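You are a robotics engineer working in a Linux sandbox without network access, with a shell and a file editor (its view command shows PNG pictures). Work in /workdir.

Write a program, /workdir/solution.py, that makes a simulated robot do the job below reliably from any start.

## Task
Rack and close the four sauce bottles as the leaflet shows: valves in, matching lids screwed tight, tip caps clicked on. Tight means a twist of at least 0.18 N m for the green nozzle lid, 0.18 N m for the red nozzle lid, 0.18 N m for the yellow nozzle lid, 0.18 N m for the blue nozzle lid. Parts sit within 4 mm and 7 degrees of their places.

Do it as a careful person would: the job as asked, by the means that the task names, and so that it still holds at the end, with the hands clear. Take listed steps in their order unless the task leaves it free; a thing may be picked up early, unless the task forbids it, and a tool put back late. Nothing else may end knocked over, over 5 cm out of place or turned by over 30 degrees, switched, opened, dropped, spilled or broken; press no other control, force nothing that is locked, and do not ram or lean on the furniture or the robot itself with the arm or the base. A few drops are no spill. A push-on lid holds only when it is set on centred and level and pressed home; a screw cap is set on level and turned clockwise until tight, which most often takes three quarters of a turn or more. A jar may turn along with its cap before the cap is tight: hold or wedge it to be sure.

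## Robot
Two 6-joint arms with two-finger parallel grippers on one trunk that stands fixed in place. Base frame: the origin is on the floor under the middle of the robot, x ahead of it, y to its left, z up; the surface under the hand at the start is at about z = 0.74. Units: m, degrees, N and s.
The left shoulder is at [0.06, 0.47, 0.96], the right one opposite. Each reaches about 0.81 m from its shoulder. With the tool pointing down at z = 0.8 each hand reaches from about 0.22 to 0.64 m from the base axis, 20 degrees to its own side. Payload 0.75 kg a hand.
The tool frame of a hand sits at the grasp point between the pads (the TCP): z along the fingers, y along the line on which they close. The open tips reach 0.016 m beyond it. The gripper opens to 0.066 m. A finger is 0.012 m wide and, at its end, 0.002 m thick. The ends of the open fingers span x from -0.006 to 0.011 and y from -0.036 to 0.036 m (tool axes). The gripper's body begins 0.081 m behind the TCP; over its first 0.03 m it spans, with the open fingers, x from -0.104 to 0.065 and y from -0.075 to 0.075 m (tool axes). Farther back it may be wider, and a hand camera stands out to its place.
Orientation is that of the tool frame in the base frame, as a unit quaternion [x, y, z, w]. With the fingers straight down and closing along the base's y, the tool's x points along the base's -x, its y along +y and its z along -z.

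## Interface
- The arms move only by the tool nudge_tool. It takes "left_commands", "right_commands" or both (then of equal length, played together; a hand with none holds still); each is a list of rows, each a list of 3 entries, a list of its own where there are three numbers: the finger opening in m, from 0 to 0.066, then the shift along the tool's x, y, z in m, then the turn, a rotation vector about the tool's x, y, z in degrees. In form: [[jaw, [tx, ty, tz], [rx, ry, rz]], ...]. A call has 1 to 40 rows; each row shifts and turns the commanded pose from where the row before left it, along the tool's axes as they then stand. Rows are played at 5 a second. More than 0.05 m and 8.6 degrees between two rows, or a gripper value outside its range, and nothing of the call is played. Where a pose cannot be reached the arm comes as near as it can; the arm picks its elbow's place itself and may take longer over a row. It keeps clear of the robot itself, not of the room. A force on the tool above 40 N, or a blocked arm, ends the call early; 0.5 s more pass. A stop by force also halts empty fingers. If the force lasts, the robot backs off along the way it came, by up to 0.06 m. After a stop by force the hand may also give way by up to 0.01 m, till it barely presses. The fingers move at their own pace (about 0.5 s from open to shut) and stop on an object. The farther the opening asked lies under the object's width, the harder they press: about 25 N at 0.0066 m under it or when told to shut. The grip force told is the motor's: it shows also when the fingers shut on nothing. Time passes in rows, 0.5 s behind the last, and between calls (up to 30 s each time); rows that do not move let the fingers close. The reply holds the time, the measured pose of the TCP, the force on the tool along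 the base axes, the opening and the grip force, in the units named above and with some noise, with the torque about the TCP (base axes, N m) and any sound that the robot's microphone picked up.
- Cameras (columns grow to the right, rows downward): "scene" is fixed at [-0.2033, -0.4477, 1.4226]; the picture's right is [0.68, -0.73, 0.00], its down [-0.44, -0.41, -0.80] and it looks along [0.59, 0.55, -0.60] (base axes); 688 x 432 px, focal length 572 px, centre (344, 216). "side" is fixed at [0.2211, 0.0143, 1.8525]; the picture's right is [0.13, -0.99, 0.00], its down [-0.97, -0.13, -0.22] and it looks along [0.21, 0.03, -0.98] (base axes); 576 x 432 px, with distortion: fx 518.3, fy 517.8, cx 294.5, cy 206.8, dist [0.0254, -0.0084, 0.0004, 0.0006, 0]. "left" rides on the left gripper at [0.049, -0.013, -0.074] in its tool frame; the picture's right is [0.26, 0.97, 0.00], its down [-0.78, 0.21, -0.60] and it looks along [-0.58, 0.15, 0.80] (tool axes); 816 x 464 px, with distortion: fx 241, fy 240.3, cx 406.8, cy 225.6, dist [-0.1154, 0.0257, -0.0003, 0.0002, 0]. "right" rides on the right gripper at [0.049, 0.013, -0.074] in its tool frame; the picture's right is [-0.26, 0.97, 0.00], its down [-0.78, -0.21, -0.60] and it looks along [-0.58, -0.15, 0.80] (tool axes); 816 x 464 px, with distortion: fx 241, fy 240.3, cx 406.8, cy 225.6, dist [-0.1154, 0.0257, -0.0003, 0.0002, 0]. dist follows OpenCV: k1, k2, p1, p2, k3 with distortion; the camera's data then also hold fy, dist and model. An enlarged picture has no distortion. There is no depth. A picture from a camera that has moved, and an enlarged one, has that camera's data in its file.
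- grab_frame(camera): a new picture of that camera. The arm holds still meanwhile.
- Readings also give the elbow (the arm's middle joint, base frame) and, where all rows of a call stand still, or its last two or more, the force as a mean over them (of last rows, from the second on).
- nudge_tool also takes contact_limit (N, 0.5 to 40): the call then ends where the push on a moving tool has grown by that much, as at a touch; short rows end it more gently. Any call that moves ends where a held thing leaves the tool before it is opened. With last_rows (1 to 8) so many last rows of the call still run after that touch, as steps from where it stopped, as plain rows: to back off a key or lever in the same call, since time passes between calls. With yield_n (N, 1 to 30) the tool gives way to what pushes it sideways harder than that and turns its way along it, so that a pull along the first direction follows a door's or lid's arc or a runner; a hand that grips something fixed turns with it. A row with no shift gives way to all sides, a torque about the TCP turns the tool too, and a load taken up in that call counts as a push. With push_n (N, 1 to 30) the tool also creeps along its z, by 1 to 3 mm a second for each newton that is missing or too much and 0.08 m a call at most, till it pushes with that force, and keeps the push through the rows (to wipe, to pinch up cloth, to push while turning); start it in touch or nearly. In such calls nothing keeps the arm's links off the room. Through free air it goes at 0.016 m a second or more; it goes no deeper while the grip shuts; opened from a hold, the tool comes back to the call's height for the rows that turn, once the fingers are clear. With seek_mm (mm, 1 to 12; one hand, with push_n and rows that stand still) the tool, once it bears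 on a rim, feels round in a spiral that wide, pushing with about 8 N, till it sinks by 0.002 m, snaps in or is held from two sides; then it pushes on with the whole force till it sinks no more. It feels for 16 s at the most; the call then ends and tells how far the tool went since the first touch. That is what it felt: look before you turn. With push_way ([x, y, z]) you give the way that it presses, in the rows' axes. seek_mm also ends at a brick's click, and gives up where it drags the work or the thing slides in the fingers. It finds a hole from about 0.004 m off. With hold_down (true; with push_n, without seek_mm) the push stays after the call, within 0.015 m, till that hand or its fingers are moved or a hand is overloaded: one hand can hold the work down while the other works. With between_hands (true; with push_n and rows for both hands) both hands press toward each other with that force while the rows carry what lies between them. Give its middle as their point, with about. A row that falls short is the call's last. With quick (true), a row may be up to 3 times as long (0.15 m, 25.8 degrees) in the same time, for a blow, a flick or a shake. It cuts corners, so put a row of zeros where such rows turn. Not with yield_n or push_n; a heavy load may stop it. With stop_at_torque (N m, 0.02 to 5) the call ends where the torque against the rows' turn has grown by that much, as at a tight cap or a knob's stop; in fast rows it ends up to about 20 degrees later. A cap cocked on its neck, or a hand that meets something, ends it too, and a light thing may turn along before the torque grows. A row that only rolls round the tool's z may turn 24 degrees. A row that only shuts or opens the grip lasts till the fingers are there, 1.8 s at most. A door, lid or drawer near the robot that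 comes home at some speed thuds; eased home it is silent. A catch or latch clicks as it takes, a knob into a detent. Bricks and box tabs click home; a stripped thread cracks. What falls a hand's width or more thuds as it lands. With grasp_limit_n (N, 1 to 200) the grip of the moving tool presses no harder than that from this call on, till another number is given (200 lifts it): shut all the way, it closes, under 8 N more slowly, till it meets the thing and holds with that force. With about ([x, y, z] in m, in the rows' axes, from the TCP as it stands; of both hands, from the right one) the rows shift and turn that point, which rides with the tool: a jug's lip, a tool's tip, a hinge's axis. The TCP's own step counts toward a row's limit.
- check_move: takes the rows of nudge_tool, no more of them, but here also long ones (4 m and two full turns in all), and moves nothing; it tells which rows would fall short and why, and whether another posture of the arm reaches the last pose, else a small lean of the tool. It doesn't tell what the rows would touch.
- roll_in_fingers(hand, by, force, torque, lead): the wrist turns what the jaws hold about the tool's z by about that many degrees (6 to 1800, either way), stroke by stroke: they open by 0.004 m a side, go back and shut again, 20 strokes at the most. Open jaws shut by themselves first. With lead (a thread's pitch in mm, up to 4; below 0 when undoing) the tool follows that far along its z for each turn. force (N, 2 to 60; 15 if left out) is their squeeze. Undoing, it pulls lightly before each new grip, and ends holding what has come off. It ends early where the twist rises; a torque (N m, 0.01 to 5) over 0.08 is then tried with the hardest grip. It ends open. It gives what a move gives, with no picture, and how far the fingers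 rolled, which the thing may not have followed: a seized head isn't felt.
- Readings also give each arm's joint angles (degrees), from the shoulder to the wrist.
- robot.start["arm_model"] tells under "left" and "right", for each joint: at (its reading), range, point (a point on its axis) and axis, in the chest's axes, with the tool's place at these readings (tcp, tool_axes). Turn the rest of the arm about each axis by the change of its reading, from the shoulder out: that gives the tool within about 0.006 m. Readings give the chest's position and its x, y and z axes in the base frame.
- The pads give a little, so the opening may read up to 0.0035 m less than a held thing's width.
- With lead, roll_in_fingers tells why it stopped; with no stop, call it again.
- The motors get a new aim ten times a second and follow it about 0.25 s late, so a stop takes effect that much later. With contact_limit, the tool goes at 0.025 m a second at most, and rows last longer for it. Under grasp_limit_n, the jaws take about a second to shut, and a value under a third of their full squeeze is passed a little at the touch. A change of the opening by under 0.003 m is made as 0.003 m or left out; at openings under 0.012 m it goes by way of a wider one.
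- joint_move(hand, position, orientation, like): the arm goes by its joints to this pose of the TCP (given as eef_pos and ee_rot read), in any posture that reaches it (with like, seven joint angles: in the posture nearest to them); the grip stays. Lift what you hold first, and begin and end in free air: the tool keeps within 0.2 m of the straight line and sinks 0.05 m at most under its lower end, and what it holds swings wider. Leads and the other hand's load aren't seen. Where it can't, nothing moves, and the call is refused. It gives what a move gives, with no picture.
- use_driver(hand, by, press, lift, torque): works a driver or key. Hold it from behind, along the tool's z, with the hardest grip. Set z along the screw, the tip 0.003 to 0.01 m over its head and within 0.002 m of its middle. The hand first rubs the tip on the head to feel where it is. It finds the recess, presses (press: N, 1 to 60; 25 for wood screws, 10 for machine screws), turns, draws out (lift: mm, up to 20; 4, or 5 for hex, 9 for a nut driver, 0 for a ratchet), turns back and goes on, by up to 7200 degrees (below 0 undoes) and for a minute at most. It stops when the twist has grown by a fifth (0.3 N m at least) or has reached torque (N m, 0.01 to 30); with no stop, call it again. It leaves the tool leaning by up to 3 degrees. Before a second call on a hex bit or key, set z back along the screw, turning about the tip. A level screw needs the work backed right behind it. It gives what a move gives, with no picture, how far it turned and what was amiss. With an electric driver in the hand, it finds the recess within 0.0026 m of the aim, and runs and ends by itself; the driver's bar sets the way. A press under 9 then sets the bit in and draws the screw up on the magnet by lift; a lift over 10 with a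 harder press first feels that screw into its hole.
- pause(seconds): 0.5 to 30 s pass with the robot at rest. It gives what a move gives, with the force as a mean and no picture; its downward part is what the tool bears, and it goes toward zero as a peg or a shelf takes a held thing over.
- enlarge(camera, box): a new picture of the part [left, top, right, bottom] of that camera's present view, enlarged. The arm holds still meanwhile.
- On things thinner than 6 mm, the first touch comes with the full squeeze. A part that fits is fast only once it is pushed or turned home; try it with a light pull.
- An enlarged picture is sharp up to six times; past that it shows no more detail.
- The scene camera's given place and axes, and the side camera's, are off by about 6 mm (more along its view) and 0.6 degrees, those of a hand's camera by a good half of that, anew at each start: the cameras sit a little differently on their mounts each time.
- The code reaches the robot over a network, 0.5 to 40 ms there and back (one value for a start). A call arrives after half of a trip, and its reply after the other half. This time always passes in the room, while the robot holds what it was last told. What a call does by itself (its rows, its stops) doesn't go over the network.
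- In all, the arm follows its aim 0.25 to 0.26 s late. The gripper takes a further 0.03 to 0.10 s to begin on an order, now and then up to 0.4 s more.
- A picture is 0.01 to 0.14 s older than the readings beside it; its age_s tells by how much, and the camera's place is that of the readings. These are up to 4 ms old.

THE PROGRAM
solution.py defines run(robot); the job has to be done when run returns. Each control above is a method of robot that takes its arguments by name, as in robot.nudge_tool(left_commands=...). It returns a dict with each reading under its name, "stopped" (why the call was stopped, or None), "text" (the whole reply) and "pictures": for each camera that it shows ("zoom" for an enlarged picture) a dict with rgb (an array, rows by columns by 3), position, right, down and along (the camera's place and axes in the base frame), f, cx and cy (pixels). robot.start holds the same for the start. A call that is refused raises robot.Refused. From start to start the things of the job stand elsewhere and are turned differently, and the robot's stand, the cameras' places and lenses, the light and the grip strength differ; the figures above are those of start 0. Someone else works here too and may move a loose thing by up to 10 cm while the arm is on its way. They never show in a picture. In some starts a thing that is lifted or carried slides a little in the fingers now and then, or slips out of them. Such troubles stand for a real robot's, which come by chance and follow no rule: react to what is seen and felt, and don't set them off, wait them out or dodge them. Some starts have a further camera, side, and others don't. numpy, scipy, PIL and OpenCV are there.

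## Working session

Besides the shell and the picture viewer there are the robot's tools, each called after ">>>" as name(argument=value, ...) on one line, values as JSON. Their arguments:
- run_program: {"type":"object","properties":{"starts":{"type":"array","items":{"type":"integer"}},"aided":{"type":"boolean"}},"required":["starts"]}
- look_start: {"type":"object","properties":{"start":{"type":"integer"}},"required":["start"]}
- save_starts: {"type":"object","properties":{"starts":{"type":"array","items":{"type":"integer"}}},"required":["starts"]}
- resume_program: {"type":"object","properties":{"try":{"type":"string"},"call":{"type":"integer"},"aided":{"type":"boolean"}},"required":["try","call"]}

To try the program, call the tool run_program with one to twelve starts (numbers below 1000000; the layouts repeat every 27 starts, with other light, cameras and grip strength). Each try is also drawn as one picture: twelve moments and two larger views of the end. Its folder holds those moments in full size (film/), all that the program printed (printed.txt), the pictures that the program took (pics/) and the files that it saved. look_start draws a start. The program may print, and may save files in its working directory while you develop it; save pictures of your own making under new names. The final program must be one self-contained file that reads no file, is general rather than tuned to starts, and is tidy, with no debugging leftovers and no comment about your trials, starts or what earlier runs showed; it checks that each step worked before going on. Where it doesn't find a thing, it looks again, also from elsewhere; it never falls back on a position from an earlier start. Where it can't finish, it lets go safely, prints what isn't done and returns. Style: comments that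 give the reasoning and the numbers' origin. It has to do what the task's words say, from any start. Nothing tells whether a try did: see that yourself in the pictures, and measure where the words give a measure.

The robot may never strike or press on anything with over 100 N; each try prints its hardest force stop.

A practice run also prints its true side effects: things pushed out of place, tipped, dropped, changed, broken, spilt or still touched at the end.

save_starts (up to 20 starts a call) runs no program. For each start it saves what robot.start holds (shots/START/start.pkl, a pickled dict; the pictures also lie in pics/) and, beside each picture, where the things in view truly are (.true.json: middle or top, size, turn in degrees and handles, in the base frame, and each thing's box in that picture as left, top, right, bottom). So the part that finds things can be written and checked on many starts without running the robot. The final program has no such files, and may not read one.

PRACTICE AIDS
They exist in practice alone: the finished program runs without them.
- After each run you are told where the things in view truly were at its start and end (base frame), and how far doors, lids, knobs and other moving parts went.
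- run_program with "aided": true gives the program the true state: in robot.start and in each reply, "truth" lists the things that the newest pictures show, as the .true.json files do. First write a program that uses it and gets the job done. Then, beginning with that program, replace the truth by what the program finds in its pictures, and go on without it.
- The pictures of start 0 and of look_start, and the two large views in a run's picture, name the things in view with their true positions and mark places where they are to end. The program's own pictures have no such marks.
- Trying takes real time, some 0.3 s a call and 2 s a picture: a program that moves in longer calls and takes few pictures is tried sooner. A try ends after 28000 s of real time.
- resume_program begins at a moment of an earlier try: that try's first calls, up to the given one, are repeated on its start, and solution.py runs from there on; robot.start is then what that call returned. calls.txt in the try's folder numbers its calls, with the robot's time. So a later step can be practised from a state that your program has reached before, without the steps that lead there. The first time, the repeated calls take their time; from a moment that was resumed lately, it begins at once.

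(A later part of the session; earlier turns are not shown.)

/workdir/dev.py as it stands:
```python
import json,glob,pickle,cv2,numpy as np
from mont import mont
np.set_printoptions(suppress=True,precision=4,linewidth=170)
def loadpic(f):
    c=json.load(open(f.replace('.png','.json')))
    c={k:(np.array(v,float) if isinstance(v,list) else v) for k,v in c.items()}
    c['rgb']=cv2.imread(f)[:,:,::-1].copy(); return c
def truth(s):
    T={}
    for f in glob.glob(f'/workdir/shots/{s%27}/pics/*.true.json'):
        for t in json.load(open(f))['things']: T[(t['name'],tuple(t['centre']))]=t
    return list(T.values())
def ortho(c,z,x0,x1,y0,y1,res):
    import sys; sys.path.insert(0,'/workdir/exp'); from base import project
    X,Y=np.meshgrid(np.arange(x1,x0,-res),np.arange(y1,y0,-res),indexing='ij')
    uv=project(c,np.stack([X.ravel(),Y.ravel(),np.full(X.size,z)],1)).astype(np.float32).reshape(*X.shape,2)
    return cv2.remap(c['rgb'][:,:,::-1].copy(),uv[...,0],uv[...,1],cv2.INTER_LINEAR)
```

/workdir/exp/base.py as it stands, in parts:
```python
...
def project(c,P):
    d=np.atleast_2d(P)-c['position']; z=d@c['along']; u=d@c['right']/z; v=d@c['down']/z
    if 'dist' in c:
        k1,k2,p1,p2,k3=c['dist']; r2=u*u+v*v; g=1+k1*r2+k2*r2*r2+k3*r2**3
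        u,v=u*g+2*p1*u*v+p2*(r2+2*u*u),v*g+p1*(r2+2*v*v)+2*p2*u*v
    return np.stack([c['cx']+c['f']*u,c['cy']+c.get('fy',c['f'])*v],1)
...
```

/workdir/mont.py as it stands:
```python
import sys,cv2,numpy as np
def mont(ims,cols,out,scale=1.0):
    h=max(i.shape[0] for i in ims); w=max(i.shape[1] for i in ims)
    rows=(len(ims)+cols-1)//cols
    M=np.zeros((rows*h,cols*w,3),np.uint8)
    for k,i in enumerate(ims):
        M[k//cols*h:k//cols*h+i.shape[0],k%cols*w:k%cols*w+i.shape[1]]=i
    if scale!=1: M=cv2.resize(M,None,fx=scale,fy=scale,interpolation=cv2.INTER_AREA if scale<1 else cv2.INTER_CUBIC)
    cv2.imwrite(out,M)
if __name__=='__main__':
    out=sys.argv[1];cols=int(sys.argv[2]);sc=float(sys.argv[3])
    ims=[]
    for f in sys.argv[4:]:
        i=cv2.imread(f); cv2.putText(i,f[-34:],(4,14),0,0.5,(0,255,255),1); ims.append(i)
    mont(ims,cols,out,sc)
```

View /workdir/v/a.png

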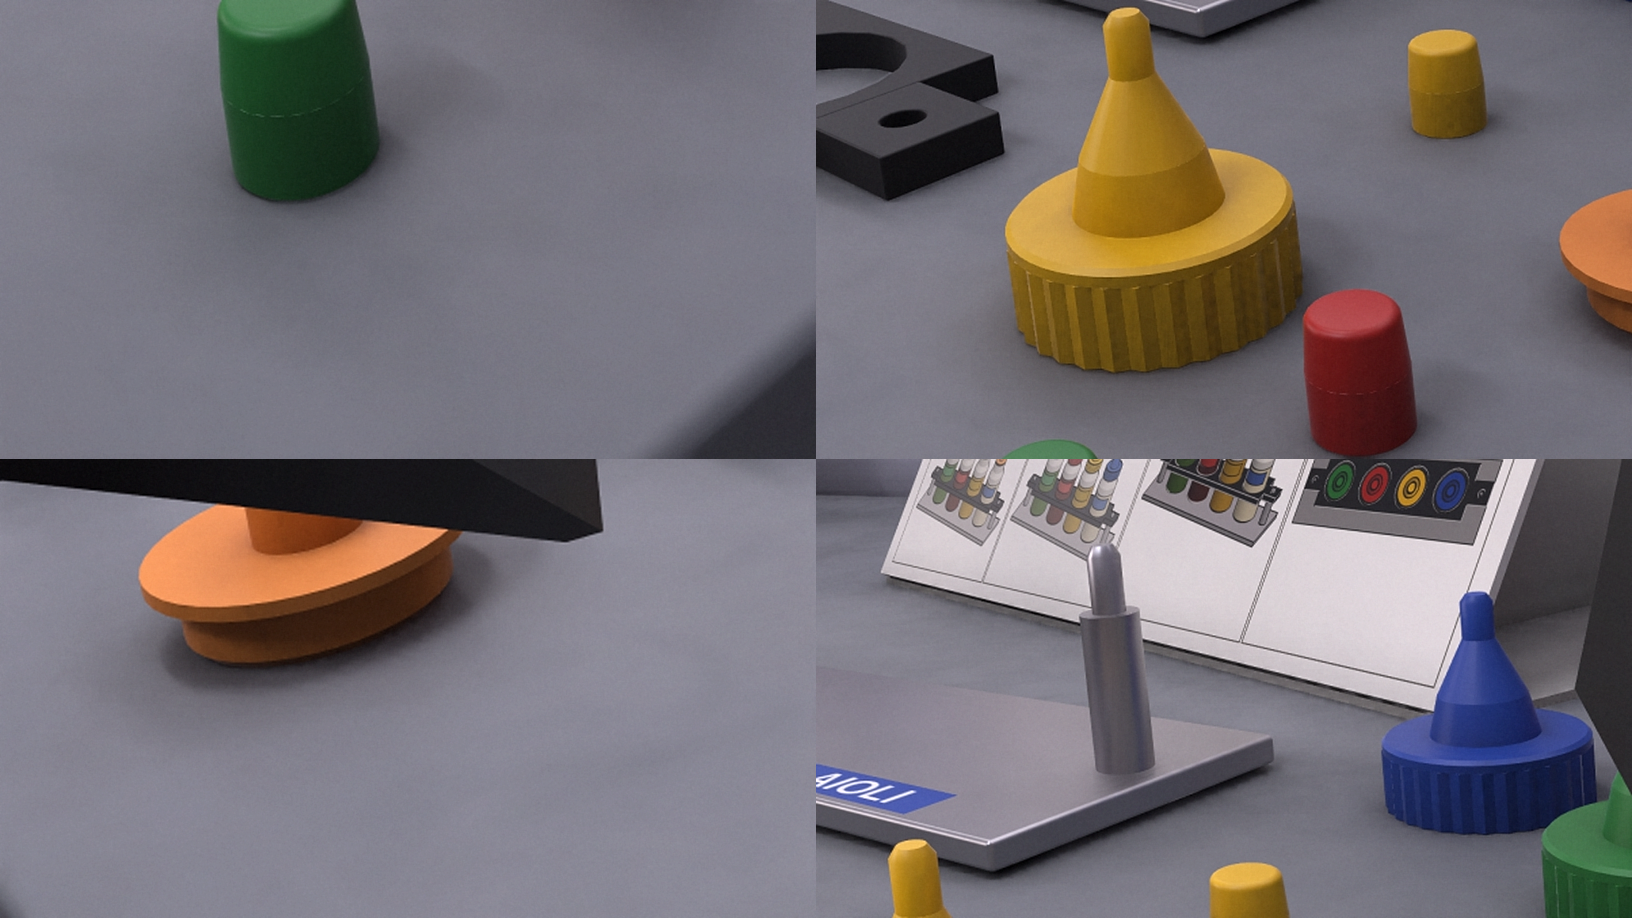

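```bash
cd /workdir; mkdir -p src
cat > src/a_geom.py <<'E'
import itertools

import cv2
import numpy as np
from scipy.spatial import ConvexHull
from scipy.spatial.transform import Rotation

MM = 0.001
UP = np.array([0.0, 0.0, 1.0])
TABLE = 0.74


# ---------------------------------------------------------------- rigid poses

def turn(vector):
    """Rotation matrix of a rotation vector in radians."""
    return cv2.Rodrigues(np.asarray(vector, float))[0]


def turn_vector(matrix):
    return Rotation.from_matrix(matrix).as_rotvec()


def pose(place=(0, 0, 0), axes=None):
    out = np.eye(4)
    out[:3, 3] = place
    if axes is not None:
        out[:3, :3] = axes
    return out


def level(x, y, z=TABLE, yaw=0.0):
    """Pose of an upright thing; yaw in radians."""
    return pose((x, y, z), turn((0, 0, yaw)))


def inv(frame):
    return pose(-frame[:3, :3].T @ frame[:3, 3], frame[:3, :3].T)


def carry(frame, points):
    return np.asarray(points, float) @ frame[:3, :3].T + frame[:3, 3]


def twist(delta):
    """Pose of a shift (first three numbers) and a rotation vector (last three)."""
    return pose(delta[:3], turn(delta[3:]))


def untwist(frame):
    return np.r_[frame[:3, 3], turn_vector(frame[:3, :3])]


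def unit(vector):
    return vector / (np.linalg.norm(vector, axis=-1, keepdims=True) + 1e-12)


def lean(frame):
    """Degrees between a frame's z and the vertical."""
    return np.degrees(np.arccos(np.clip(frame[2, 2], -1, 1)))


def tool_axes(heading, tilt):
    """Tool axes with level jaws, tilted from straight down toward the heading (degrees)."""
    a, t = np.radians([heading, tilt])
    z = np.array([np.sin(t) * np.cos(a), np.sin(t) * np.sin(a), -np.cos(t)])
    y = np.array([-np.sin(a), np.cos(a), 0.0])
    return np.column_stack([np.cross(y, z), y, z])
E
cat > src/b_shapes.py <<'E'


# --------------------------------------------------------------------- shapes
# Every shape gives edges(eye): points and tangents of its edges as seen from
# eye, and hides(eye, points): which points it covers. All in its own frame.

def line_edges(a, b, step):
    a, b = np.asarray(a, float), np.asarray(b, float)
    count = max(2, int(np.linalg.norm(b - a) / step))
    share = (np.arange(count)[:, None] + 0.5) / count
    return a + share * (b - a), np.tile(unit(b - a), (count, 1))


def ring_edges(centre, radius, step):
    angle = np.linspace(0, 2 * np.pi, max(12, int(2 * np.pi * radius / step)), endpoint=False)
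    c, s = np.cos(angle), np.sin(angle)
    return np.add(centre, radius * np.c_[c, s, 0 * c]), np.c_[-s, c, 0 * c]


def loop_edges(corners, step):
    return [line_edges(a, b, step) for a, b in zip(corners, np.roll(corners, -1, axis=0))]


def join(edges):
    return np.vstack([e[0] for e in edges]), np.vstack([e[1] for e in edges])


class Round:
    """A body of revolution. profile: (radius, height) from the foot up;
    rings: the circles that show as edges; both in mm."""

    def __init__(self, profile, rings):
        self.profile = np.array(profile, float) * MM
        self.rings = np.array(rings, float) * MM
        self.radius = self.profile[:, 0].max()
        self.height = self.profile[-1, 1]

    def edges(self, eye, step):
        found = [ring_edges((0, 0, z), r, step) for r, z in self.rings]
        far, bearing = np.hypot(eye[0], eye[1]), np.arctan2(eye[1], eye[0])
        for (r0, z0), (r1, z1) in zip(self.profile, self.profile[1:]):
            if z1 - z0 < 1.5 * MM:
                continue
            # The outline of a cone lies where its normal is square to the line of sight.
            cosine = (r0 + (r1 - r0) / (z1 - z0) * (eye[2] - z0)) / max(far, 1e-9)
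            if abs(cosine) < 1:
                for angle in (bearing - np.arccos(cosine), bearing + np.arccos(cosine)):
                    c, s = np.cos(angle), np.sin(angle)
                    found.append(line_edges((r0 * c, r0 * s, z0), (r1 * c, r1 * s, z1), step))
        points, tangents = join(found)
        seen = ~self.hides(eye, points, -0.08 * MM)
        return points[seen], tangents[seen]

    def hides(self, eye, points, margin):
        ray = eye - points
        rise = np.where(np.abs(ray[:, 2]) < 1e-9, 1e-9, ray[:, 2])
        hidden = np.zeros(len(points), bool)
        for (r0, z0), (r1, z1) in zip(self.profile, self.profile[1:]):
            if z1 - z0 < 0.2 * MM:
                continue
            ends = (np.array([[z0 - margin], [z1 + margin]]) - points[:, 2]) / rise
            first, last = np.maximum(ends.min(0), 0), np.minimum(ends.max(0), 1)
            slope = (r1 - r0) / (z1 - z0)
            radius, growth = r0 + margin + slope * (points[:, 2] - z0), slope * rise
            # Squared distance from the axis less squared radius is a parabola along the ray.
            a = (ray[:, :2] ** 2).sum(1) - growth ** 2
            b = (points[:, :2] * ray[:, :2]).sum(1) - radius * growth
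            c = (points[:, :2] ** 2).sum(1) - radius ** 2
            for t in (first, last, np.clip(-b / np.where(a > 1e-12, a, 1e-12), first, last)):
                hidden |= (first < last) & (a * t * t + 2 * b * t + c < 0)
        return hidden


class Slab:
    """A flat part: an outline (counter-clockwise), round holes (x, y, radius)
    and printed rectangles (x0, x1, y0, y1) on its top, all in mm."""

    def __init__(self, outline, height, holes=(), prints=(), walls=True):
        self.outline = np.array(outline, float) * MM
        self.height = height * MM
        self.holes = np.array(holes, float).reshape(-1, 3) * MM
        self.prints = np.array(prints, float).reshape(-1, 4) * MM
        self.walls = walls

    def edges(self, eye, step):
        found = []
        for z in (self.height, 0.0) if self.walls else (self.height,):
            found += loop_edges(np.c_[self.outline, np.full(len(self.outline), z)], step)
            found += [ring_edges((x, y, z), r, step) for x, y, r in self.holes]
        for x0, x1, y0, y1 in self.prints:
            corners = np.c_[[x0, x1, x1, x0], [y0, y0, y1, y1], np.full(4, self.height)]
            found += loop_edges(corners, step)
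        points, tangents = join(found)
        seen = ~self.hides(eye, points, -0.1 * MM)
        return points[seen], tangents[seen]

    def covers(self, xy, margin):
        inside = np.zeros(len(xy), bool)
        # Each outline here is a union of rectangles that straddle the x axis' line y = 0.
        for half in np.unique(np.abs(self.outline[:, 1])):
            xs = self.outline[np.abs(self.outline[:, 1]) >= half, 0]
            inside |= ((np.abs(xy[:, 1]) < half + margin)
                       & (xy[:, 0] > xs.min() - margin) & (xy[:, 0] < xs.max() + margin))
        for x, y, r in self.holes:
            inside &= np.hypot(xy[:, 0] - x, xy[:, 1] - y) > r - margin
        return inside

    def hides(self, eye, points, margin):
        ray = eye - points
        rise = np.where(np.abs(ray[:, 2]) < 1e-9, 1e-9, ray[:, 2])
        hidden = np.zeros(len(points), bool)
        for z in np.array([0.02, 0.25, 0.5, 0.75, 0.98]) * self.height:
            t = (z - points[:, 2]) / rise
            hidden |= (t > 0) & (t < 1) & self.covers(points[:, :2] + t[:, None] * ray[:, :2], margin)
        return hidden


class Block:
    """A convex body given by its corners, with the corner pairs that show as edges."""

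    def __init__(self, corners, lines=()):
        self.corners = np.array(corners, float)
        self.planes = ConvexHull(self.corners).equations
        self.lines = lines

    def edges(self, eye, step):
        return join([line_edges(self.corners[a], self.corners[b], step) for a, b in self.lines])

    def hides(self, eye, points, margin):
        depth = points @ self.planes[:, :3].T + self.planes[:, 3] - margin
        rate = (eye - points) @ self.planes[:, :3].T
        t = -depth / np.where(np.abs(rate) < 1e-12, 1e-12, rate)
        enter = np.where(rate < 0, t, 0).max(1)
        leave = np.where(rate >= 0, t, 1).min(1)
        return np.maximum(enter, 0) < np.minimum(leave, 1)


# The parts' sizes in mm, measured in enlarged pictures from several sides.
BOTTLE = Round([(27.5, 0), (27.5, 108), (20.5, 118), (20.5, 133.4), (20, 134)],
               [(27.5, 0), (27.5, 96), (27.5, 108), (20.5, 118), (20.3, 133.7), (17.3, 134)])
VALVE = Round([(16.5, 0), (16.5, 8), (20.5, 8), (20.5, 10), (6.5, 10), (6.5, 21), (5.5, 22)],
              [(16.5, 0), (20.5, 8), (20.5, 10), (6.5, 10), (6.5, 21)])
LID = Round([(25.3, 0), (25.3, 16), (24.3, 17), (13, 17), (12, 26), (3.75, 42), (3.75, 51), (2.5, 53)],
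            [(25.3, 0), (25, 16.3), (13, 17), (2.5, 53)])
CAP = Round([(8, 0), (8, 9), (7.1, 18), (6.2, 19)], [(8, 0), (6.9, 18.5)])
POST = Round([(7.5, 0), (7.5, 42), (4.4, 42), (4.4, 58), (2.7, 62)], [(7.5, 0), (7.5, 42)])

# The rack's frame: on the table midway between the posts, y along them, x away from the robot.
SLOTS = np.array([108, 36, -36, -108]) * MM
POSTS = np.array([162, -162]) * MM
BASE = Slab([(-61, -177), (41, -177), (41, 177), (-61, 177)], 8,
            prints=[(-59, -41, y - 33, y + 33) for y in SLOTS / MM], walls=False)
PLATE = Slab([(-36, -144), (-15, -144), (-15, -178), (15, -178), (15, -144), (36, -144),
              (36, 144), (15, 144), (15, 178), (-15, 178), (-15, 144), (-36, 144)], 10,
             holes=[(0, y, 28.6) for y in SLOTS / MM] + [(0, y, 5.4) for y in POSTS / MM])
E
cat > src/c_vision.py <<'E'


# --------------------------------------------------------------------- vision

COLOURS = ("green", "red", "yellow", "blue")
# Middle and half width of each colour's hue in degrees, after grey balance.
HUES = {"green": (130, 35), "red": (357, 13), "yellow": (45, 10), "blue": (226, 18), "orange": (23, 10)}


class View:
    """A picture, its lens, and where its camera is believed to be (eye)."""

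    def __init__(self, picture, eye=None, gains=None):
        self.rgb = np.asarray(picture["rgb"])[:, :, :3].astype(np.float32)
        self.size = np.array(self.rgb.shape[1::-1])
        self.focal = np.array([picture["f"], picture.get("fy", picture["f"])], float)
        # The given centre counts from the picture's corner, arrays from the first pixel's middle.
        self.centre = np.array([picture["cx"], picture["cy"]], float) - 0.5
        self.dist = np.array(picture["dist"], float) if picture.get("dist") is not None else np.zeros(5)
        self.told = pose(picture["position"], Rotation.from_matrix(np.column_stack(
            [picture["right"], picture["down"], picture["along"]])).as_matrix())
        self.eye = self.told if eye is None else eye
        self.gains = np.ones(3, np.float32) if gains is None else gains
        self.smooth = cv2.GaussianBlur(self.rgb, (0, 0), 0.8)

    def pixels(self, local):
        """Pixels of points in the camera's frame; far outside the picture for those behind it."""
        xy = local[:, :2] / np.maximum(local[:, 2:], 1e-3)
        r2 = (xy ** 2).sum(1, keepdims=True)
        k1, k2, p1, p2, k3 = self.dist
        x, y, r = xy[:, :1], xy[:, 1:], np.minimum(r2, 6.0)
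        bent = xy * (1 + r * (k1 + r * (k2 + r * k3))) + (r2 < 6) * np.hstack(
            [2 * p1 * x * y + p2 * (r + 2 * x * x), p1 * (r + 2 * y * y) + 2 * p2 * x * y])
        return np.where(local[:, 2:] > 1e-3, bent * self.focal + self.centre, -1e5)

    def project(self, points):
        return self.pixels(carry(inv(self.eye), np.atleast_2d(points)))

    def rays(self, uv):
        """Unit lines of sight through pixels, in the camera's frame."""
        lens = np.array([[self.focal[0], 0, self.centre[0]], [0, self.focal[1], self.centre[1]], [0, 0, 1]])
        xy = cv2.undistortPointsIter(np.array(uv, float).reshape(-1, 1, 2), lens, self.dist, None, None,
                                     (cv2.TERM_CRITERIA_COUNT, 30, 0))[:, 0]
        return unit(np.c_[xy, np.ones(len(xy))])

    def at_height(self, uv, z):
        rays = self.rays(uv) @ self.eye[:3, :3].T
        return self.eye[:3, 3] + rays * (z - self.eye[2, 3]) / np.minimum(rays[:, 2:], -1e-3)

    def inside(self, uv, border=3):
        return ((uv > border) & (uv < self.size - 1 - border)).all(1)

    def sample(self, image, uv):
        grid = uv.astype(np.float32).reshape(len(uv), -1, 2)
        return cv2.remap(image, grid[..., 0], grid[..., 1], cv2.INTER_LINEAR, borderMode=cv2.BORDER_REPLICATE)

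    def balance(self, points):
        """Set the gains that make the bare table, seen at most of these points, grey."""
        uv = self.project(points)
        uv = uv[self.inside(uv)]
        if len(uv) > 30:
            seen = self.sample(self.smooth, uv)[:, 0]
            bright = seen[seen.sum(1) >= np.percentile(seen.sum(1), 45)] + 1
            tint = np.median(bright / bright.mean(1, keepdims=True), axis=0)
            self.gains = (1 / tint).astype(np.float32)

    def mask(self, colour):
        """1 where the picture has that colour, else 0."""
        if not hasattr(self, "hsv"):
            self.hsv = cv2.cvtColor(self.smooth * self.gains / 255, cv2.COLOR_RGB2HSV)
        middle, width = HUES[colour]
        hue, saturation, value = cv2.split(self.hsv)
        return ((np.abs((hue - middle + 180) % 360 - 180) < width) & (saturation > 0.33)
                & (saturation * value > 0.05)).astype(np.float32)


def visible_edges(view, frame, bodies, blockers, spacing):
    """Edge points and tangents of bodies ((shape, pose) in frame) that the view can show."""
    eye = view.eye[:3, 3]
    placed = [(shape, frame @ at) for shape, at in bodies]
    found = []
    for index, (shape, at) in enumerate(placed):
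        local = carry(inv(at), eye)
        distance = max(0.05, np.linalg.norm(local - UP * getattr(shape, "height", 0) / 2))
        step = spacing * min(distance, 0.25 * distance + 0.75 * abs(local[2]) + 0.03) / view.focal[0]
        points, tangents = shape.edges(local, max(step, 0.25 * MM))
        points, tangents = carry(at, points), tangents @ at[:3, :3].T
        keep = view.inside(view.project(points))
        points, tangents = points[keep], tangents[keep]
        others = [(b, -0.3 * MM) for k, b in enumerate(placed) if k != index] + [(b, 0.8 * MM) for b in blockers]
        for (other, other_at), margin in others:
            if len(points):
                back = inv(other_at)
                keep = ~other.hides(carry(back, eye), carry(back, points), margin)
                points, tangents = points[keep], tangents[keep]
        found.append((points, tangents))
    points, tangents = join(found)
    return carry(inv(frame), points), tangents @ frame[:3, :3]


def edge_normals(view, frame, points, tangents):
    uv = view.project(carry(frame, points))
    along = unit(view.project(carry(frame, points + 1e-4 * tangents)) - uv)
    return uv, along, along[:, ::-1] * [1, -1]


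def edge_candidates(view, uv, along, across, reach):
    """Offsets and strengths of the colour edges within reach pixels across each point."""
    offsets = np.arange(-reach - 2, reach + 3.0)
    line = uv[:, None] + offsets[None, :, None] * across[:, None]
    colour = sum(view.sample(view.smooth, line + k * along[:, None]) for k in (-1.5, 0, 1.5)) / 3
    # The square root evens out the contrast of bright and of dim pictures.
    slope = np.linalg.norm(colour[:, 2:] - colour[:, :-2], axis=2) / np.sqrt(colour.mean(2)[:, 1:-1] + 30)
    left, middle, right = slope[:, :-2], slope[:, 1:-1], slope[:, 2:]
    peak = (middle >= left) & (middle > right)
    where = offsets[2:-2] + 0.5 * (left - right) / np.minimum(left - 2 * middle + right, -1e-6) * peak
    noise = max(0.12, 1.5 * np.median(slope))
    return where, peak * np.clip((middle - noise) / (middle + 3 * noise), 0, 1)


class Fit:
    """A fitted pose, the share of the edge points that were met, their number,
    and the pose's covariance in its own axes."""

    def __init__(self, frame, share=0.0, count=0, covariance=None):
        self.frame, self.share, self.count = frame, share, count
        self.covariance = np.eye(6) if covariance is None else covariance


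def refine(view, frame, bodies, spread, blockers=(), reach=6, prior=None):
    """Fit the pose of a rigid group of bodies to the picture's edges. spread: how far it
    may lie from the prior pose, along and about its own axes (m, radians)."""
    prior = frame if prior is None else prior
    stiffness = np.diag(1 / np.square(spread))
    fit = Fit(frame)
    for width in (reach / 2, max(reach / 4, 1), 1.0):
        points, tangents = visible_edges(view, frame, bodies, blockers, 3)
        if len(points) < 12:
            return Fit(frame)
        keep = np.linspace(0, len(points) - 1, min(len(points), 900)).astype(int)
        points, tangents = points[keep], tangents[keep]
        uv, along, across = edge_normals(view, frame, points, tangents)
        where, strength = edge_candidates(view, uv, along, across, int(2 * width + 2))

        def shift(at):
            return ((view.project(carry(at, points)) - uv) * across).sum(1)

        slopes = np.column_stack([shift(frame @ twist(1e-5 * axis)) / 1e-5 for axis in np.eye(6)])
        for sigma in np.linspace(width, max(0.6, width / 2), 6):
            # Each point is drawn to its candidates by their strength and nearness, or to none.
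            gaps = where - shift(frame)[:, None]
            pull = strength * np.exp(-0.5 * (gaps / sigma) ** 2)
            total = pull.sum(1) + 1e-9
            # Neighbouring points share their errors, so about 60 count as independent.
            weight = total / (total + 0.1) / sigma ** 2 * min(1, 60 / len(points)) * 4
            normal = slopes.T @ (weight[:, None] * slopes) + stiffness
            force = slopes.T @ (weight * (pull * gaps).sum(1) / total) - stiffness @ untwist(inv(prior) @ frame)
            frame = frame @ twist(np.linalg.solve(normal, force))
        met = ((np.abs(where - shift(frame)[:, None]) < 1.3) & (strength > 0.1)).any(1)
        fit = Fit(frame, met.mean(), int(met.sum()), np.linalg.inv(normal))
    return fit


def search(view, frame, bodies, blockers, reach, depth=0.0, colour=None):
    """The pose, shifted by up to reach across the line of sight and depth along it,
    at which the bodies' edges best meet edges of the same direction (and colour)."""
    points, tangents = visible_edges(view, frame, bodies, blockers, 6)
    if len(points) < 10:
        return frame
    keep = np.linspace(0, len(points) - 1, min(len(points), 160)).astype(int)
    points, tangents = points[keep], tangents[keep]
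    sight = carry(frame, points.mean(0)) - view.eye[:3, 3]
    distance = np.linalg.norm(sight)
    grain = max(1.0, reach * view.focal[0] / distance / 14)
    maps = direction_maps(view, grain, colour)
    across = edge_normals(view, frame, points, tangents)[2]
    bins = np.rint(np.arctan2(across[:, 1], across[:, 0]) / np.pi * len(maps)).astype(int) % len(maps)
    sight = sight / distance
    side = unit(np.cross(sight, view.eye[:3, 1]))
    step = grain * distance / view.focal[0]
    extent = np.ptp(carry(frame, points), axis=0).max() / 2
    deeper = step * distance / extent
    grid = np.arange(-int(reach / step), int(reach / step) + 1) * step
    depths = np.arange(-int(depth / deeper + 0.5), int(depth / deeper + 0.5) + 1) * deeper
    moves = np.array(list(itertools.product(grid, grid, depths))) @ np.array([side, np.cross(sight, side), sight])
    uv = view.project((carry(frame, points)[None] + moves[:, None]).reshape(-1, 3))
    cells = np.rint((uv + 0.5) / grain - 0.5).astype(int).reshape(len(moves), -1, 2)
    valid = ((cells >= 0) & (cells < maps.shape[:0:-1])).all(2)
    cells *= valid[..., None]
    score = np.where(valid, maps[bins, cells[..., 1], cells[..., 0]], 0.15).mean(1)
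    score -= 0.03 * (np.linalg.norm(moves, axis=1) / max(reach, depth)) ** 2
    return pose(moves[score.argmax()]) @ frame


def direction_maps(view, grain, colour):
    """For eight directions, how plainly an edge runs across each cell of grain pixels."""
    def shrunk(image):
        return cv2.resize(image, None, fx=1 / grain, fy=1 / grain, interpolation=cv2.INTER_AREA)

    image = np.sqrt(shrunk(view.smooth) + 30)
    gx, gy = cv2.Sobel(image, -1, 1, 0, scale=0.25), cv2.Sobel(image, -1, 0, 1, scale=0.25)
    maps = []
    for angle in np.arange(8) * np.pi / 8:
        c, s = np.cos(angle), np.sin(angle)
        clear = np.maximum(np.linalg.norm(c * gx + s * gy, axis=2) - np.linalg.norm(c * gy - s * gx, axis=2), 0)
        maps.append(clear / (clear + 0.6))
    maps = np.array(maps, np.float32)
    if colour:
        near = cv2.dilate(shrunk(view.mask(colour)), np.ones((3, 3)))
        maps *= 0.3 + 0.7 * near
    return maps
E
cat > build.sh <<'E'
#!/bin/bash
cd /workdir; cat src/*.py > lib.py; cat src/*.py "$@" > solution.py
E
chmod +x build.sh; ./build.sh
cat >> dev.py <<'E'
from lib import *
def draw(view,frame,bodies,blockers=(),img=None,col=(0,255,255),gain=1.3):
    if img is None: img=cv2.convertScaleAbs(view.rgb[:,:,::-1],alpha=gain)
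    P,T=visible_edges(view,frame,bodies,blockers,5)
    if len(P):
      for u,v in view.project(carry(frame,P)): cv2.circle(img,(int(u*16),int(v*16)),10,col,-1,cv2.LINE_AA,4)
    return img
SHAPES={'bottle':BOTTLE,'valve':VALVE,'lid':LID,'cap':CAP}
def true_bodies(s):
    return [(SHAPES[t['name'].split()[-1]],level(*t['centre'][:2])) for t in truth(s) if 'plate' not in t['name']]
E
cat > t2.py <<'E'
from dev import *
import time
L=[('005_start0/pics/031_zoom',VALVE,(0.338,-0.148),'orange'),('005_start0/pics/027_zoom',VALVE,(0.338,-0.148),'orange'),('006_start0/pics/023_zoom',VALVE,(0.338,-0.148),'orange'),
('005_start0/pics/041_zoom',CAP,(0.348,-0.292),'green'),('005_start0/pics/037_zoom',CAP,(0.348,-0.292),'green'),('006_start0/pics/021_zoom',CAP,(0.348,-0.292),'green'),
('005_start0/pics/051_zoom',LID,(0.409,-0.238),'yellow'),('005_start0/pics/047_zoom',LID,(0.409,-0.238),'yellow'),('006_start0/pics/022_zoom',LID,(0.409,-0.238),'yellow'),
('005_start0/pics/070_zoom',BOTTLE,(0.341,0.347),None),('005_start0/pics/067_zoom',BOTTLE,(0.341,0.347),None),('003_start0/pics/010_zoom',BOTTLE,(0.341,0.347),None)]
ims=[];res=[]
for f,sh,xy,col in L:
    v=View(loadpic('runs/'+f+'.png')); F0=level(*xy); B=[(sh,np.eye(4))]; t=time.time()
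    F=search(v,F0,B,[],0.04,0.02,col); F=search(v,F,B,[],0.008,0.012,col)
    sp=[.02,.02,.02,.1,.1,1e-4]
    fit=refine(v,F,B,sp,reach=24); fit=refine(v,fit.frame,B,sp,reach=8)
    d=untwist(inv(F0)@fit.frame); print(f,(d[:3]*1000).round(1),np.degrees(d[3:]).round(2),round(fit.share,2),fit.count,round(time.time()-t,2))
    ims.append(draw(v,fit.frame,B)); res.append((f,sh,fit.frame))
mont(ims,3,'v/a.png',0.75); pickle.dump([(f,F) for f,s,F in res],open('prof_init.pkl','wb'))
E
python3 t2.py
```

```text
005_start0/pics/031_zoom [ 10.1  -8.7 -11. ] [-2.51  1.01 -0.  ] 0.72 483 0.33
005_start0/pics/027_zoom [  4.9 -12.5  -6.4] [-2.95  1.74 -0.  ] 0.64 461 0.18
006_start0/pics/023_zoom [-0.4 33.7 14.4] [ 4.17  2.78 -0.01] 0.6 542 0.12
005_start0/pics/041_zoom [  3.2  -5.8 -10.9] [-1.59  3.43 -0.  ] 0.57 177 0.1
005_start0/pics/037_zoom [ -0.6 -12.8  -6.2] [-2.07  2.16  0.  ] 0.47 156 0.1
006_start0/pics/021_zoom [ 2.2 24.7  7.8] [3.76 1.69 0.  ] 0.52 144 0.1
005_start0/pics/051_zoom [-0.3 -4.5 -9.5] [-1.02  2.52  0.  ] 0.63 295 0.23
005_start0/pics/047_zoom [ -1.8 -15.5  -4.8] [-2.31  1.95 -0.  ] 0.6 334 0.18
006_start0/pics/022_zoom [-0.4 24.8 10.4] [ 3.8   2.06 -0.  ] 0.68 615 0.2
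005_start0/pics/070_zoom [ 5.3 -6.1  4.6] [-0.2  -2.43  0.  ] 0.5 436 0.41
005_start0/pics/067_zoom [ 7.8 -5.8  2.7] [-0.13 -2.85  0.  ] 0.44 397 0.58
003_start0/pics/010_zoom [  1.2   9.1 -14.3] [ 0.99 -0.69  0.  ] 0.59 394 0.19
```

View /workdir/v/a.png

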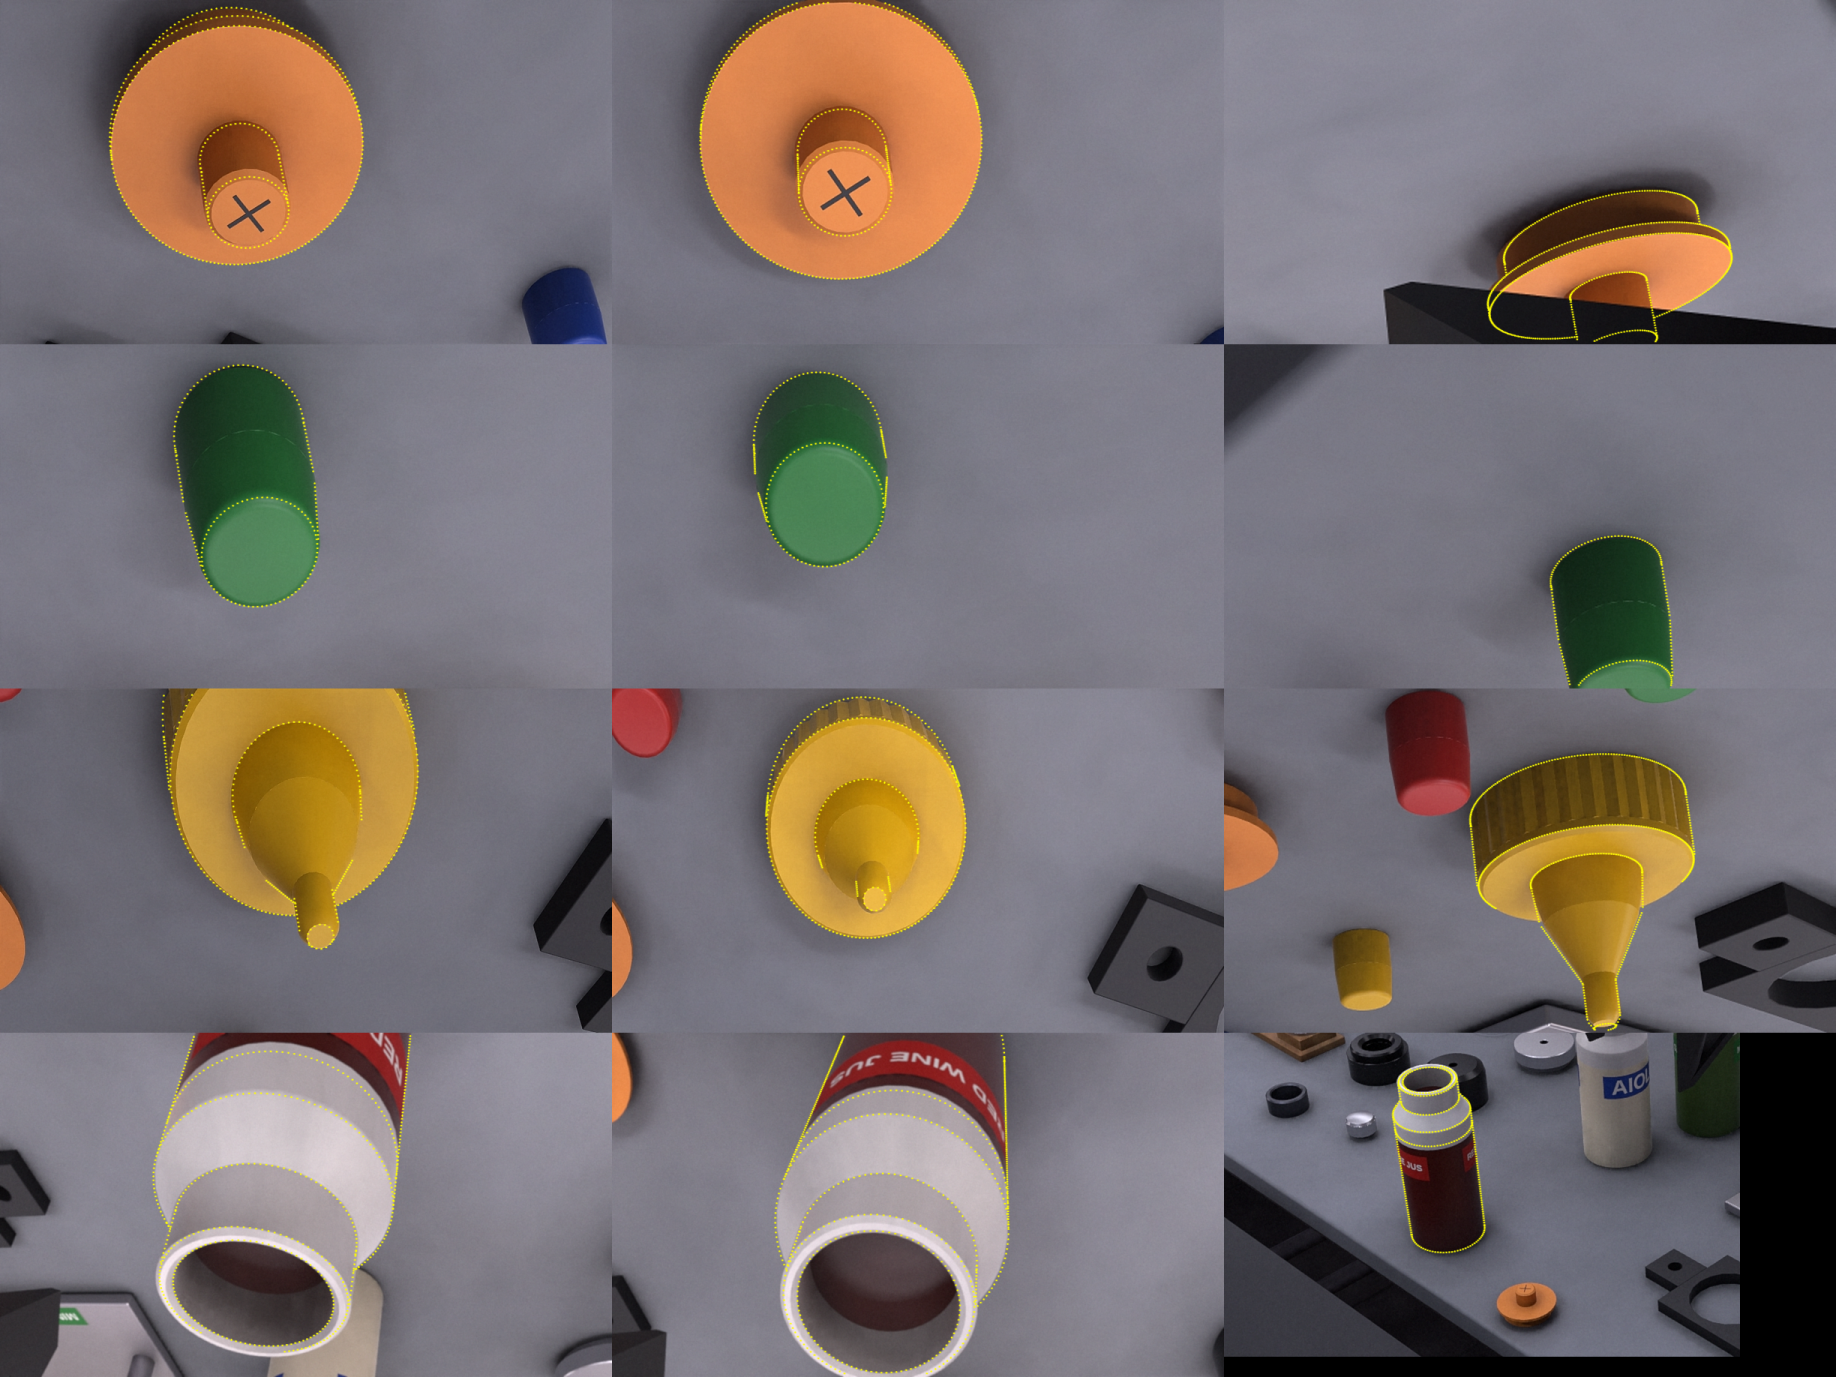

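```bash
cd /workdir; cat >> src/c_vision.py <<'E'


def blobs(view, colour, least=4):
    """Middle (pixels) and area of each patch of that colour; lettering on labels is closed over."""
    mask = cv2.morphologyEx(view.mask(colour).astype(np.uint8), cv2.MORPH_CLOSE, np.ones((3, 3)))
    found = []
    for contour in cv2.findContours(mask, cv2.RETR_EXTERNAL, cv2.CHAIN_APPROX_NONE)[0]:
        moments = cv2.moments(cv2.convexHull(contour))
        if moments["m00"] >= least:
            found.append((moments["m10"] / moments["m00"], moments["m01"] / moments["m00"], moments["m00"]))
    return np.array(found).reshape(-1, 3)


def align_to_marks(view, marks, shift=0.02, tilt=0.07):
    """The camera pose at which coloured patches best meet the marks (colour, place, area),
    and how many of them are met. The pose may be off by shift (m) and tilt (radians)."""
    patches = {colour: blobs(view, colour) for colour in {m[0] for m in marks}}
    places = np.array([m[1] for m in marks])
    pairs, seen = [], []
    for index, (colour, place, area) in enumerate(marks):
        sight = carry(inv(view.eye), place)
        if len(patches[colour]) and view.inside(view.project(place), -30)[0]:
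            rays = view.rays(patches[colour][:, :2])
            # Solid angles: a pixel off the axis sees less, and the lens' barrel gives some of it back.
            ratio = patches[colour][:, 2] / view.focal.prod() * rays[:, 2] ** 2 / (area / (sight @ sight))
            near = rays @ unit(sight) > np.cos(2 * tilt + 2 * shift / np.linalg.norm(sight))
            for ray in rays[near & (ratio > 0.15) & (ratio < 3)]:
                pairs.append(index)
                seen.append(ray)
    best = (0.0, 0, view.eye)
    pairs, seen = np.array(pairs, int), np.array(seen)
    stiffness = np.diag(np.repeat([shift, tilt], 3) ** -2.0)
    for first in range(len(pairs)):
        delta, weight = np.zeros(6), np.eye(len(pairs))[first]
        for width in (0.06, 0.05, 0.04, 0.03, 0.02, 0.02, 0.02):
            def misses(d):
                return unit(carry(inv(view.eye @ twist(d)), places[pairs])) - seen
            miss = misses(delta)
            slopes = np.stack([(misses(delta + 1e-5 * axis) - miss) / 1e-5 for axis in np.eye(6)], 2)
            normal = np.einsum("n,nia,nib->ab", weight, slopes, slopes) / 0.015 ** 2 + stiffness
            delta = delta - np.linalg.solve(
                normal, np.einsum("n,nia,ni->a", weight, slopes, miss) / 0.015 ** 2 + stiffness @ delta)
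            weight = np.exp(-0.5 * (misses(delta) ** 2).sum(1) / width ** 2)
        met = np.array([weight[pairs == index].max() for index in set(pairs)])
        score = met.sum() - 0.1 * delta @ stiffness @ delta
        if score > best[0]:
            best = (score, int((met > 0.4).sum()), view.eye @ twist(delta))
    return best[2], best[1]
E
./build.sh; cat >> dev.py <<'E'
RACKS=pickle.load(open('/workdir/racks.pkl','rb'))
def rack_bodies(F): return [(BASE,F)]+[(POST,F@pose((0,y,BASE.height))) for y in POSTS]
def true_scene(s,rack=None):
    x,y,a=RACKS[s%27]; F=level(x,y,yaw=np.radians(a)) if rack is None else rack
    pl=[t for t in truth(s) if 'plate' in t['name']][0]
    B=true_bodies(s)+rack_bodies(F)+[(PLATE,level(*pl['centre'][:2],yaw=np.radians(pl['yaw']+90)))]
    M=[(c,carry(F,[-0.05,y,0.008]),0.066*0.018*0.8) for c,y in zip(COLOURS,SLOTS)]
    for t in truth(s):
        n=t['name'].split(); c=t['centre']
        if n[-1]=='valve': M.append(('orange',np.array([*c[:2],0.75]),0.0012))
        if n[-1]=='lid': M.append((n[0],np.array([*c[:2],0.757]),0.0023))
        if n[-1]=='cap': M.append((n[0],np.array([*c[:2],0.75]),0.0003))
    return B,M
GRID=np.array([(x,y,0.74) for x in np.arange(0.3,0.65,0.015) for y in np.arange(-0.3,0.4,0.015)])
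def wide_pose(v,B,M,blockers=()):
    v.balance(GRID)
    v.eye,n=align_to_marks(v,M)
    piv=pose(v.eye[:3,3]); BB=[(s,inv(piv)@a) for s,a in B]
    fit=refine(v,piv,BB,[.01,.01,.01,.04,.04,.04],blockers,reach=8); fit=refine(v,fit.frame,BB,[.01,.01,.01,.04,.04,.04],blockers,reach=3)
    v.eye=piv@inv(fit.frame)@v.eye
    return n,fit
E
cat > t3.py <<'E'
from dev import *
import time
ims=[];out=[]
for run,s in (('005_start0',0),('006_start0',0),('006_start8',8),('006_start16',16)):
    B,M=true_scene(s); log=pickle.load(open(f'runs/{run}/log.pkl','rb'))
    fs=[f for f in sorted(glob.glob(f'runs/{run}/pics/*.png')) if '/000' not in f]
    L=[l for l in log if l['pics']]; assert len(L)==len(fs)
    for f,l in zip(fs,L):
        h=l['args']['camera']
        if l['name']=='grab_frame' and h in('left','right'):
            v=View(loadpic(f)); n,fit=wide_pose(v,B,M)
            d=untwist(inv(v.told)@v.eye)
            out.append(dict(run=run,s=s,f=f,h=h,eye=v.eye,told=v.told,state=l['state'],cmd=l['cmd'],n=n,share=fit.share,count=fit.count,cov=fit.covariance))
            if run=='006_start8': print(h,n,round(fit.share,2),fit.count,(d[:3]*1000).round(1),np.degrees(d[3:]).round(2)); ims.append(draw(v,np.eye(4),B))
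pickle.dump(out,open('wide.pkl','wb')); mont(ims[::9],2,'v/a.png')
E
time python3 t3.py
```

```text
right 11 0.5 448 [-1.  -2.8  4.3] [ 2.55  1.29 -3.24]
right 8 0.41 372 [-1.6 -2.8  4.9] [ 0.27 -0.52 -4.1 ]
right 6 0.49 443 [-1.4 -2.1  5.1] [ 2.    0.22 -3.64]
right 9 0.38 339 [-0.7  0.6 12.2] [-1.41 -0.05 -3.82]
right 6 0.53 476 [2.3 7.1 6.9] [ 4.88  1.78 -3.32]
right 5 0.58 502 [ 4.  -1.6  5.8] [-1.27  2.34 -3.41]
right 4 0.49 443 [4.3 4.3 5.1] [ 3.13 -0.29 -4.63]
right 5 0.56 447 [ 2.4 -1.8  6.3] [-0.69  1.84 -3.88]
right 5 0.52 464 [ 1.9 -0.4  7.1] [-1.33  1.45 -3.51]
right 8 0.43 387 [-1.1 -1.4  5. ] [ 1.93  0.35 -3.79]
right 13 0.57 512 [-4.6 -3.3  4.4] [ 2.67  1.14 -3.16]
right 3 0.53 476 [1.  6.4 8.1] [ 4.12  1.08 -3.82]
right 4 0.55 491 [1.6 3.4 5.7] [ 3.93  2.16 -3.44]
right 11 0.53 481 [-2.3 -1.8  7.4] [ 0.34  0.63 -4.07]
right 9 0.57 516 [-3.1 -3.9  5.1] [ 2.93  2.24 -2.74]
right 4 0.5 408 [0.9 0.3 7.5] [-0.58  1.15 -3.52]
right 9 0.4 361 [-2.3 -3.5  5.9] [-0.6   0.88 -4.46]
right 9 0.37 337 [ 6.6 -0.7 12.5] [-1.   -2.32 -2.91]
left 5 0.54 405 [ 5.8 15.7  5.7] [ 1.88 -2.64  2.46]
left 6 0.48 314 [10.4  7.9 13.4] [ 1.49 -3.14  2.15]
left 7 0.36 321 [4.3 6.2 6.8] [ 0.65 -1.92  1.71]
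left 9 0.47 422 [ 5.9 13.3  6.9] [ 2.08 -2.33  2.92]
left 9 0.5 447 [4.9 7.4 5.1] [ 0.96 -2.44  2.57]
left 9 0.46 415 [4.6 2.2 5.4] [ 0.24 -2.52  2.26]
left 7 0.52 472 [3.  9.1 4. ] [ 0.96 -2.73  2.86]
left 9 0.4 361 [16.  -2.4  5.1] [-0.69 -3.27  2.25]
left 6 0.45 401 [4.5 3.5 6.1] [ 0.81 -2.31  2.53]
left 9 0.55 492 [1.1 5.9 3. ] [ 0.08 -2.19  2.73]
left 6 0.5 387 [10.3 18.9  9.3] [ 2.12 -3.57  2.54]
left 7 0.46 411 [3.8 2.6 6.3] [ 0.73 -2.19  2.38]
left 6 0.53 460 [5.6 5.2 4.3] [-0.15 -2.26  2.19]
left 7 0.47 423 [ 3.7 11.7  5.6] [ 1.17 -2.92  3.04]
left 7 0.52 469 [7.9 3.1 9.6] [-0.07 -2.6   2.32]
left 9 0.37 334 [3.5 1.2 7.3] [ 0.4  -1.38  1.96]
left 7 0.48 431 [ 9.3 -0.   9.5] [-0.38 -2.64  2.21]
left 8 0.46 412 [ 7.  15.4  0.4] [ 1.52 -3.18  2.89]
real	0m50.983s
user	0m50.731s
sys	0m0.496s
```

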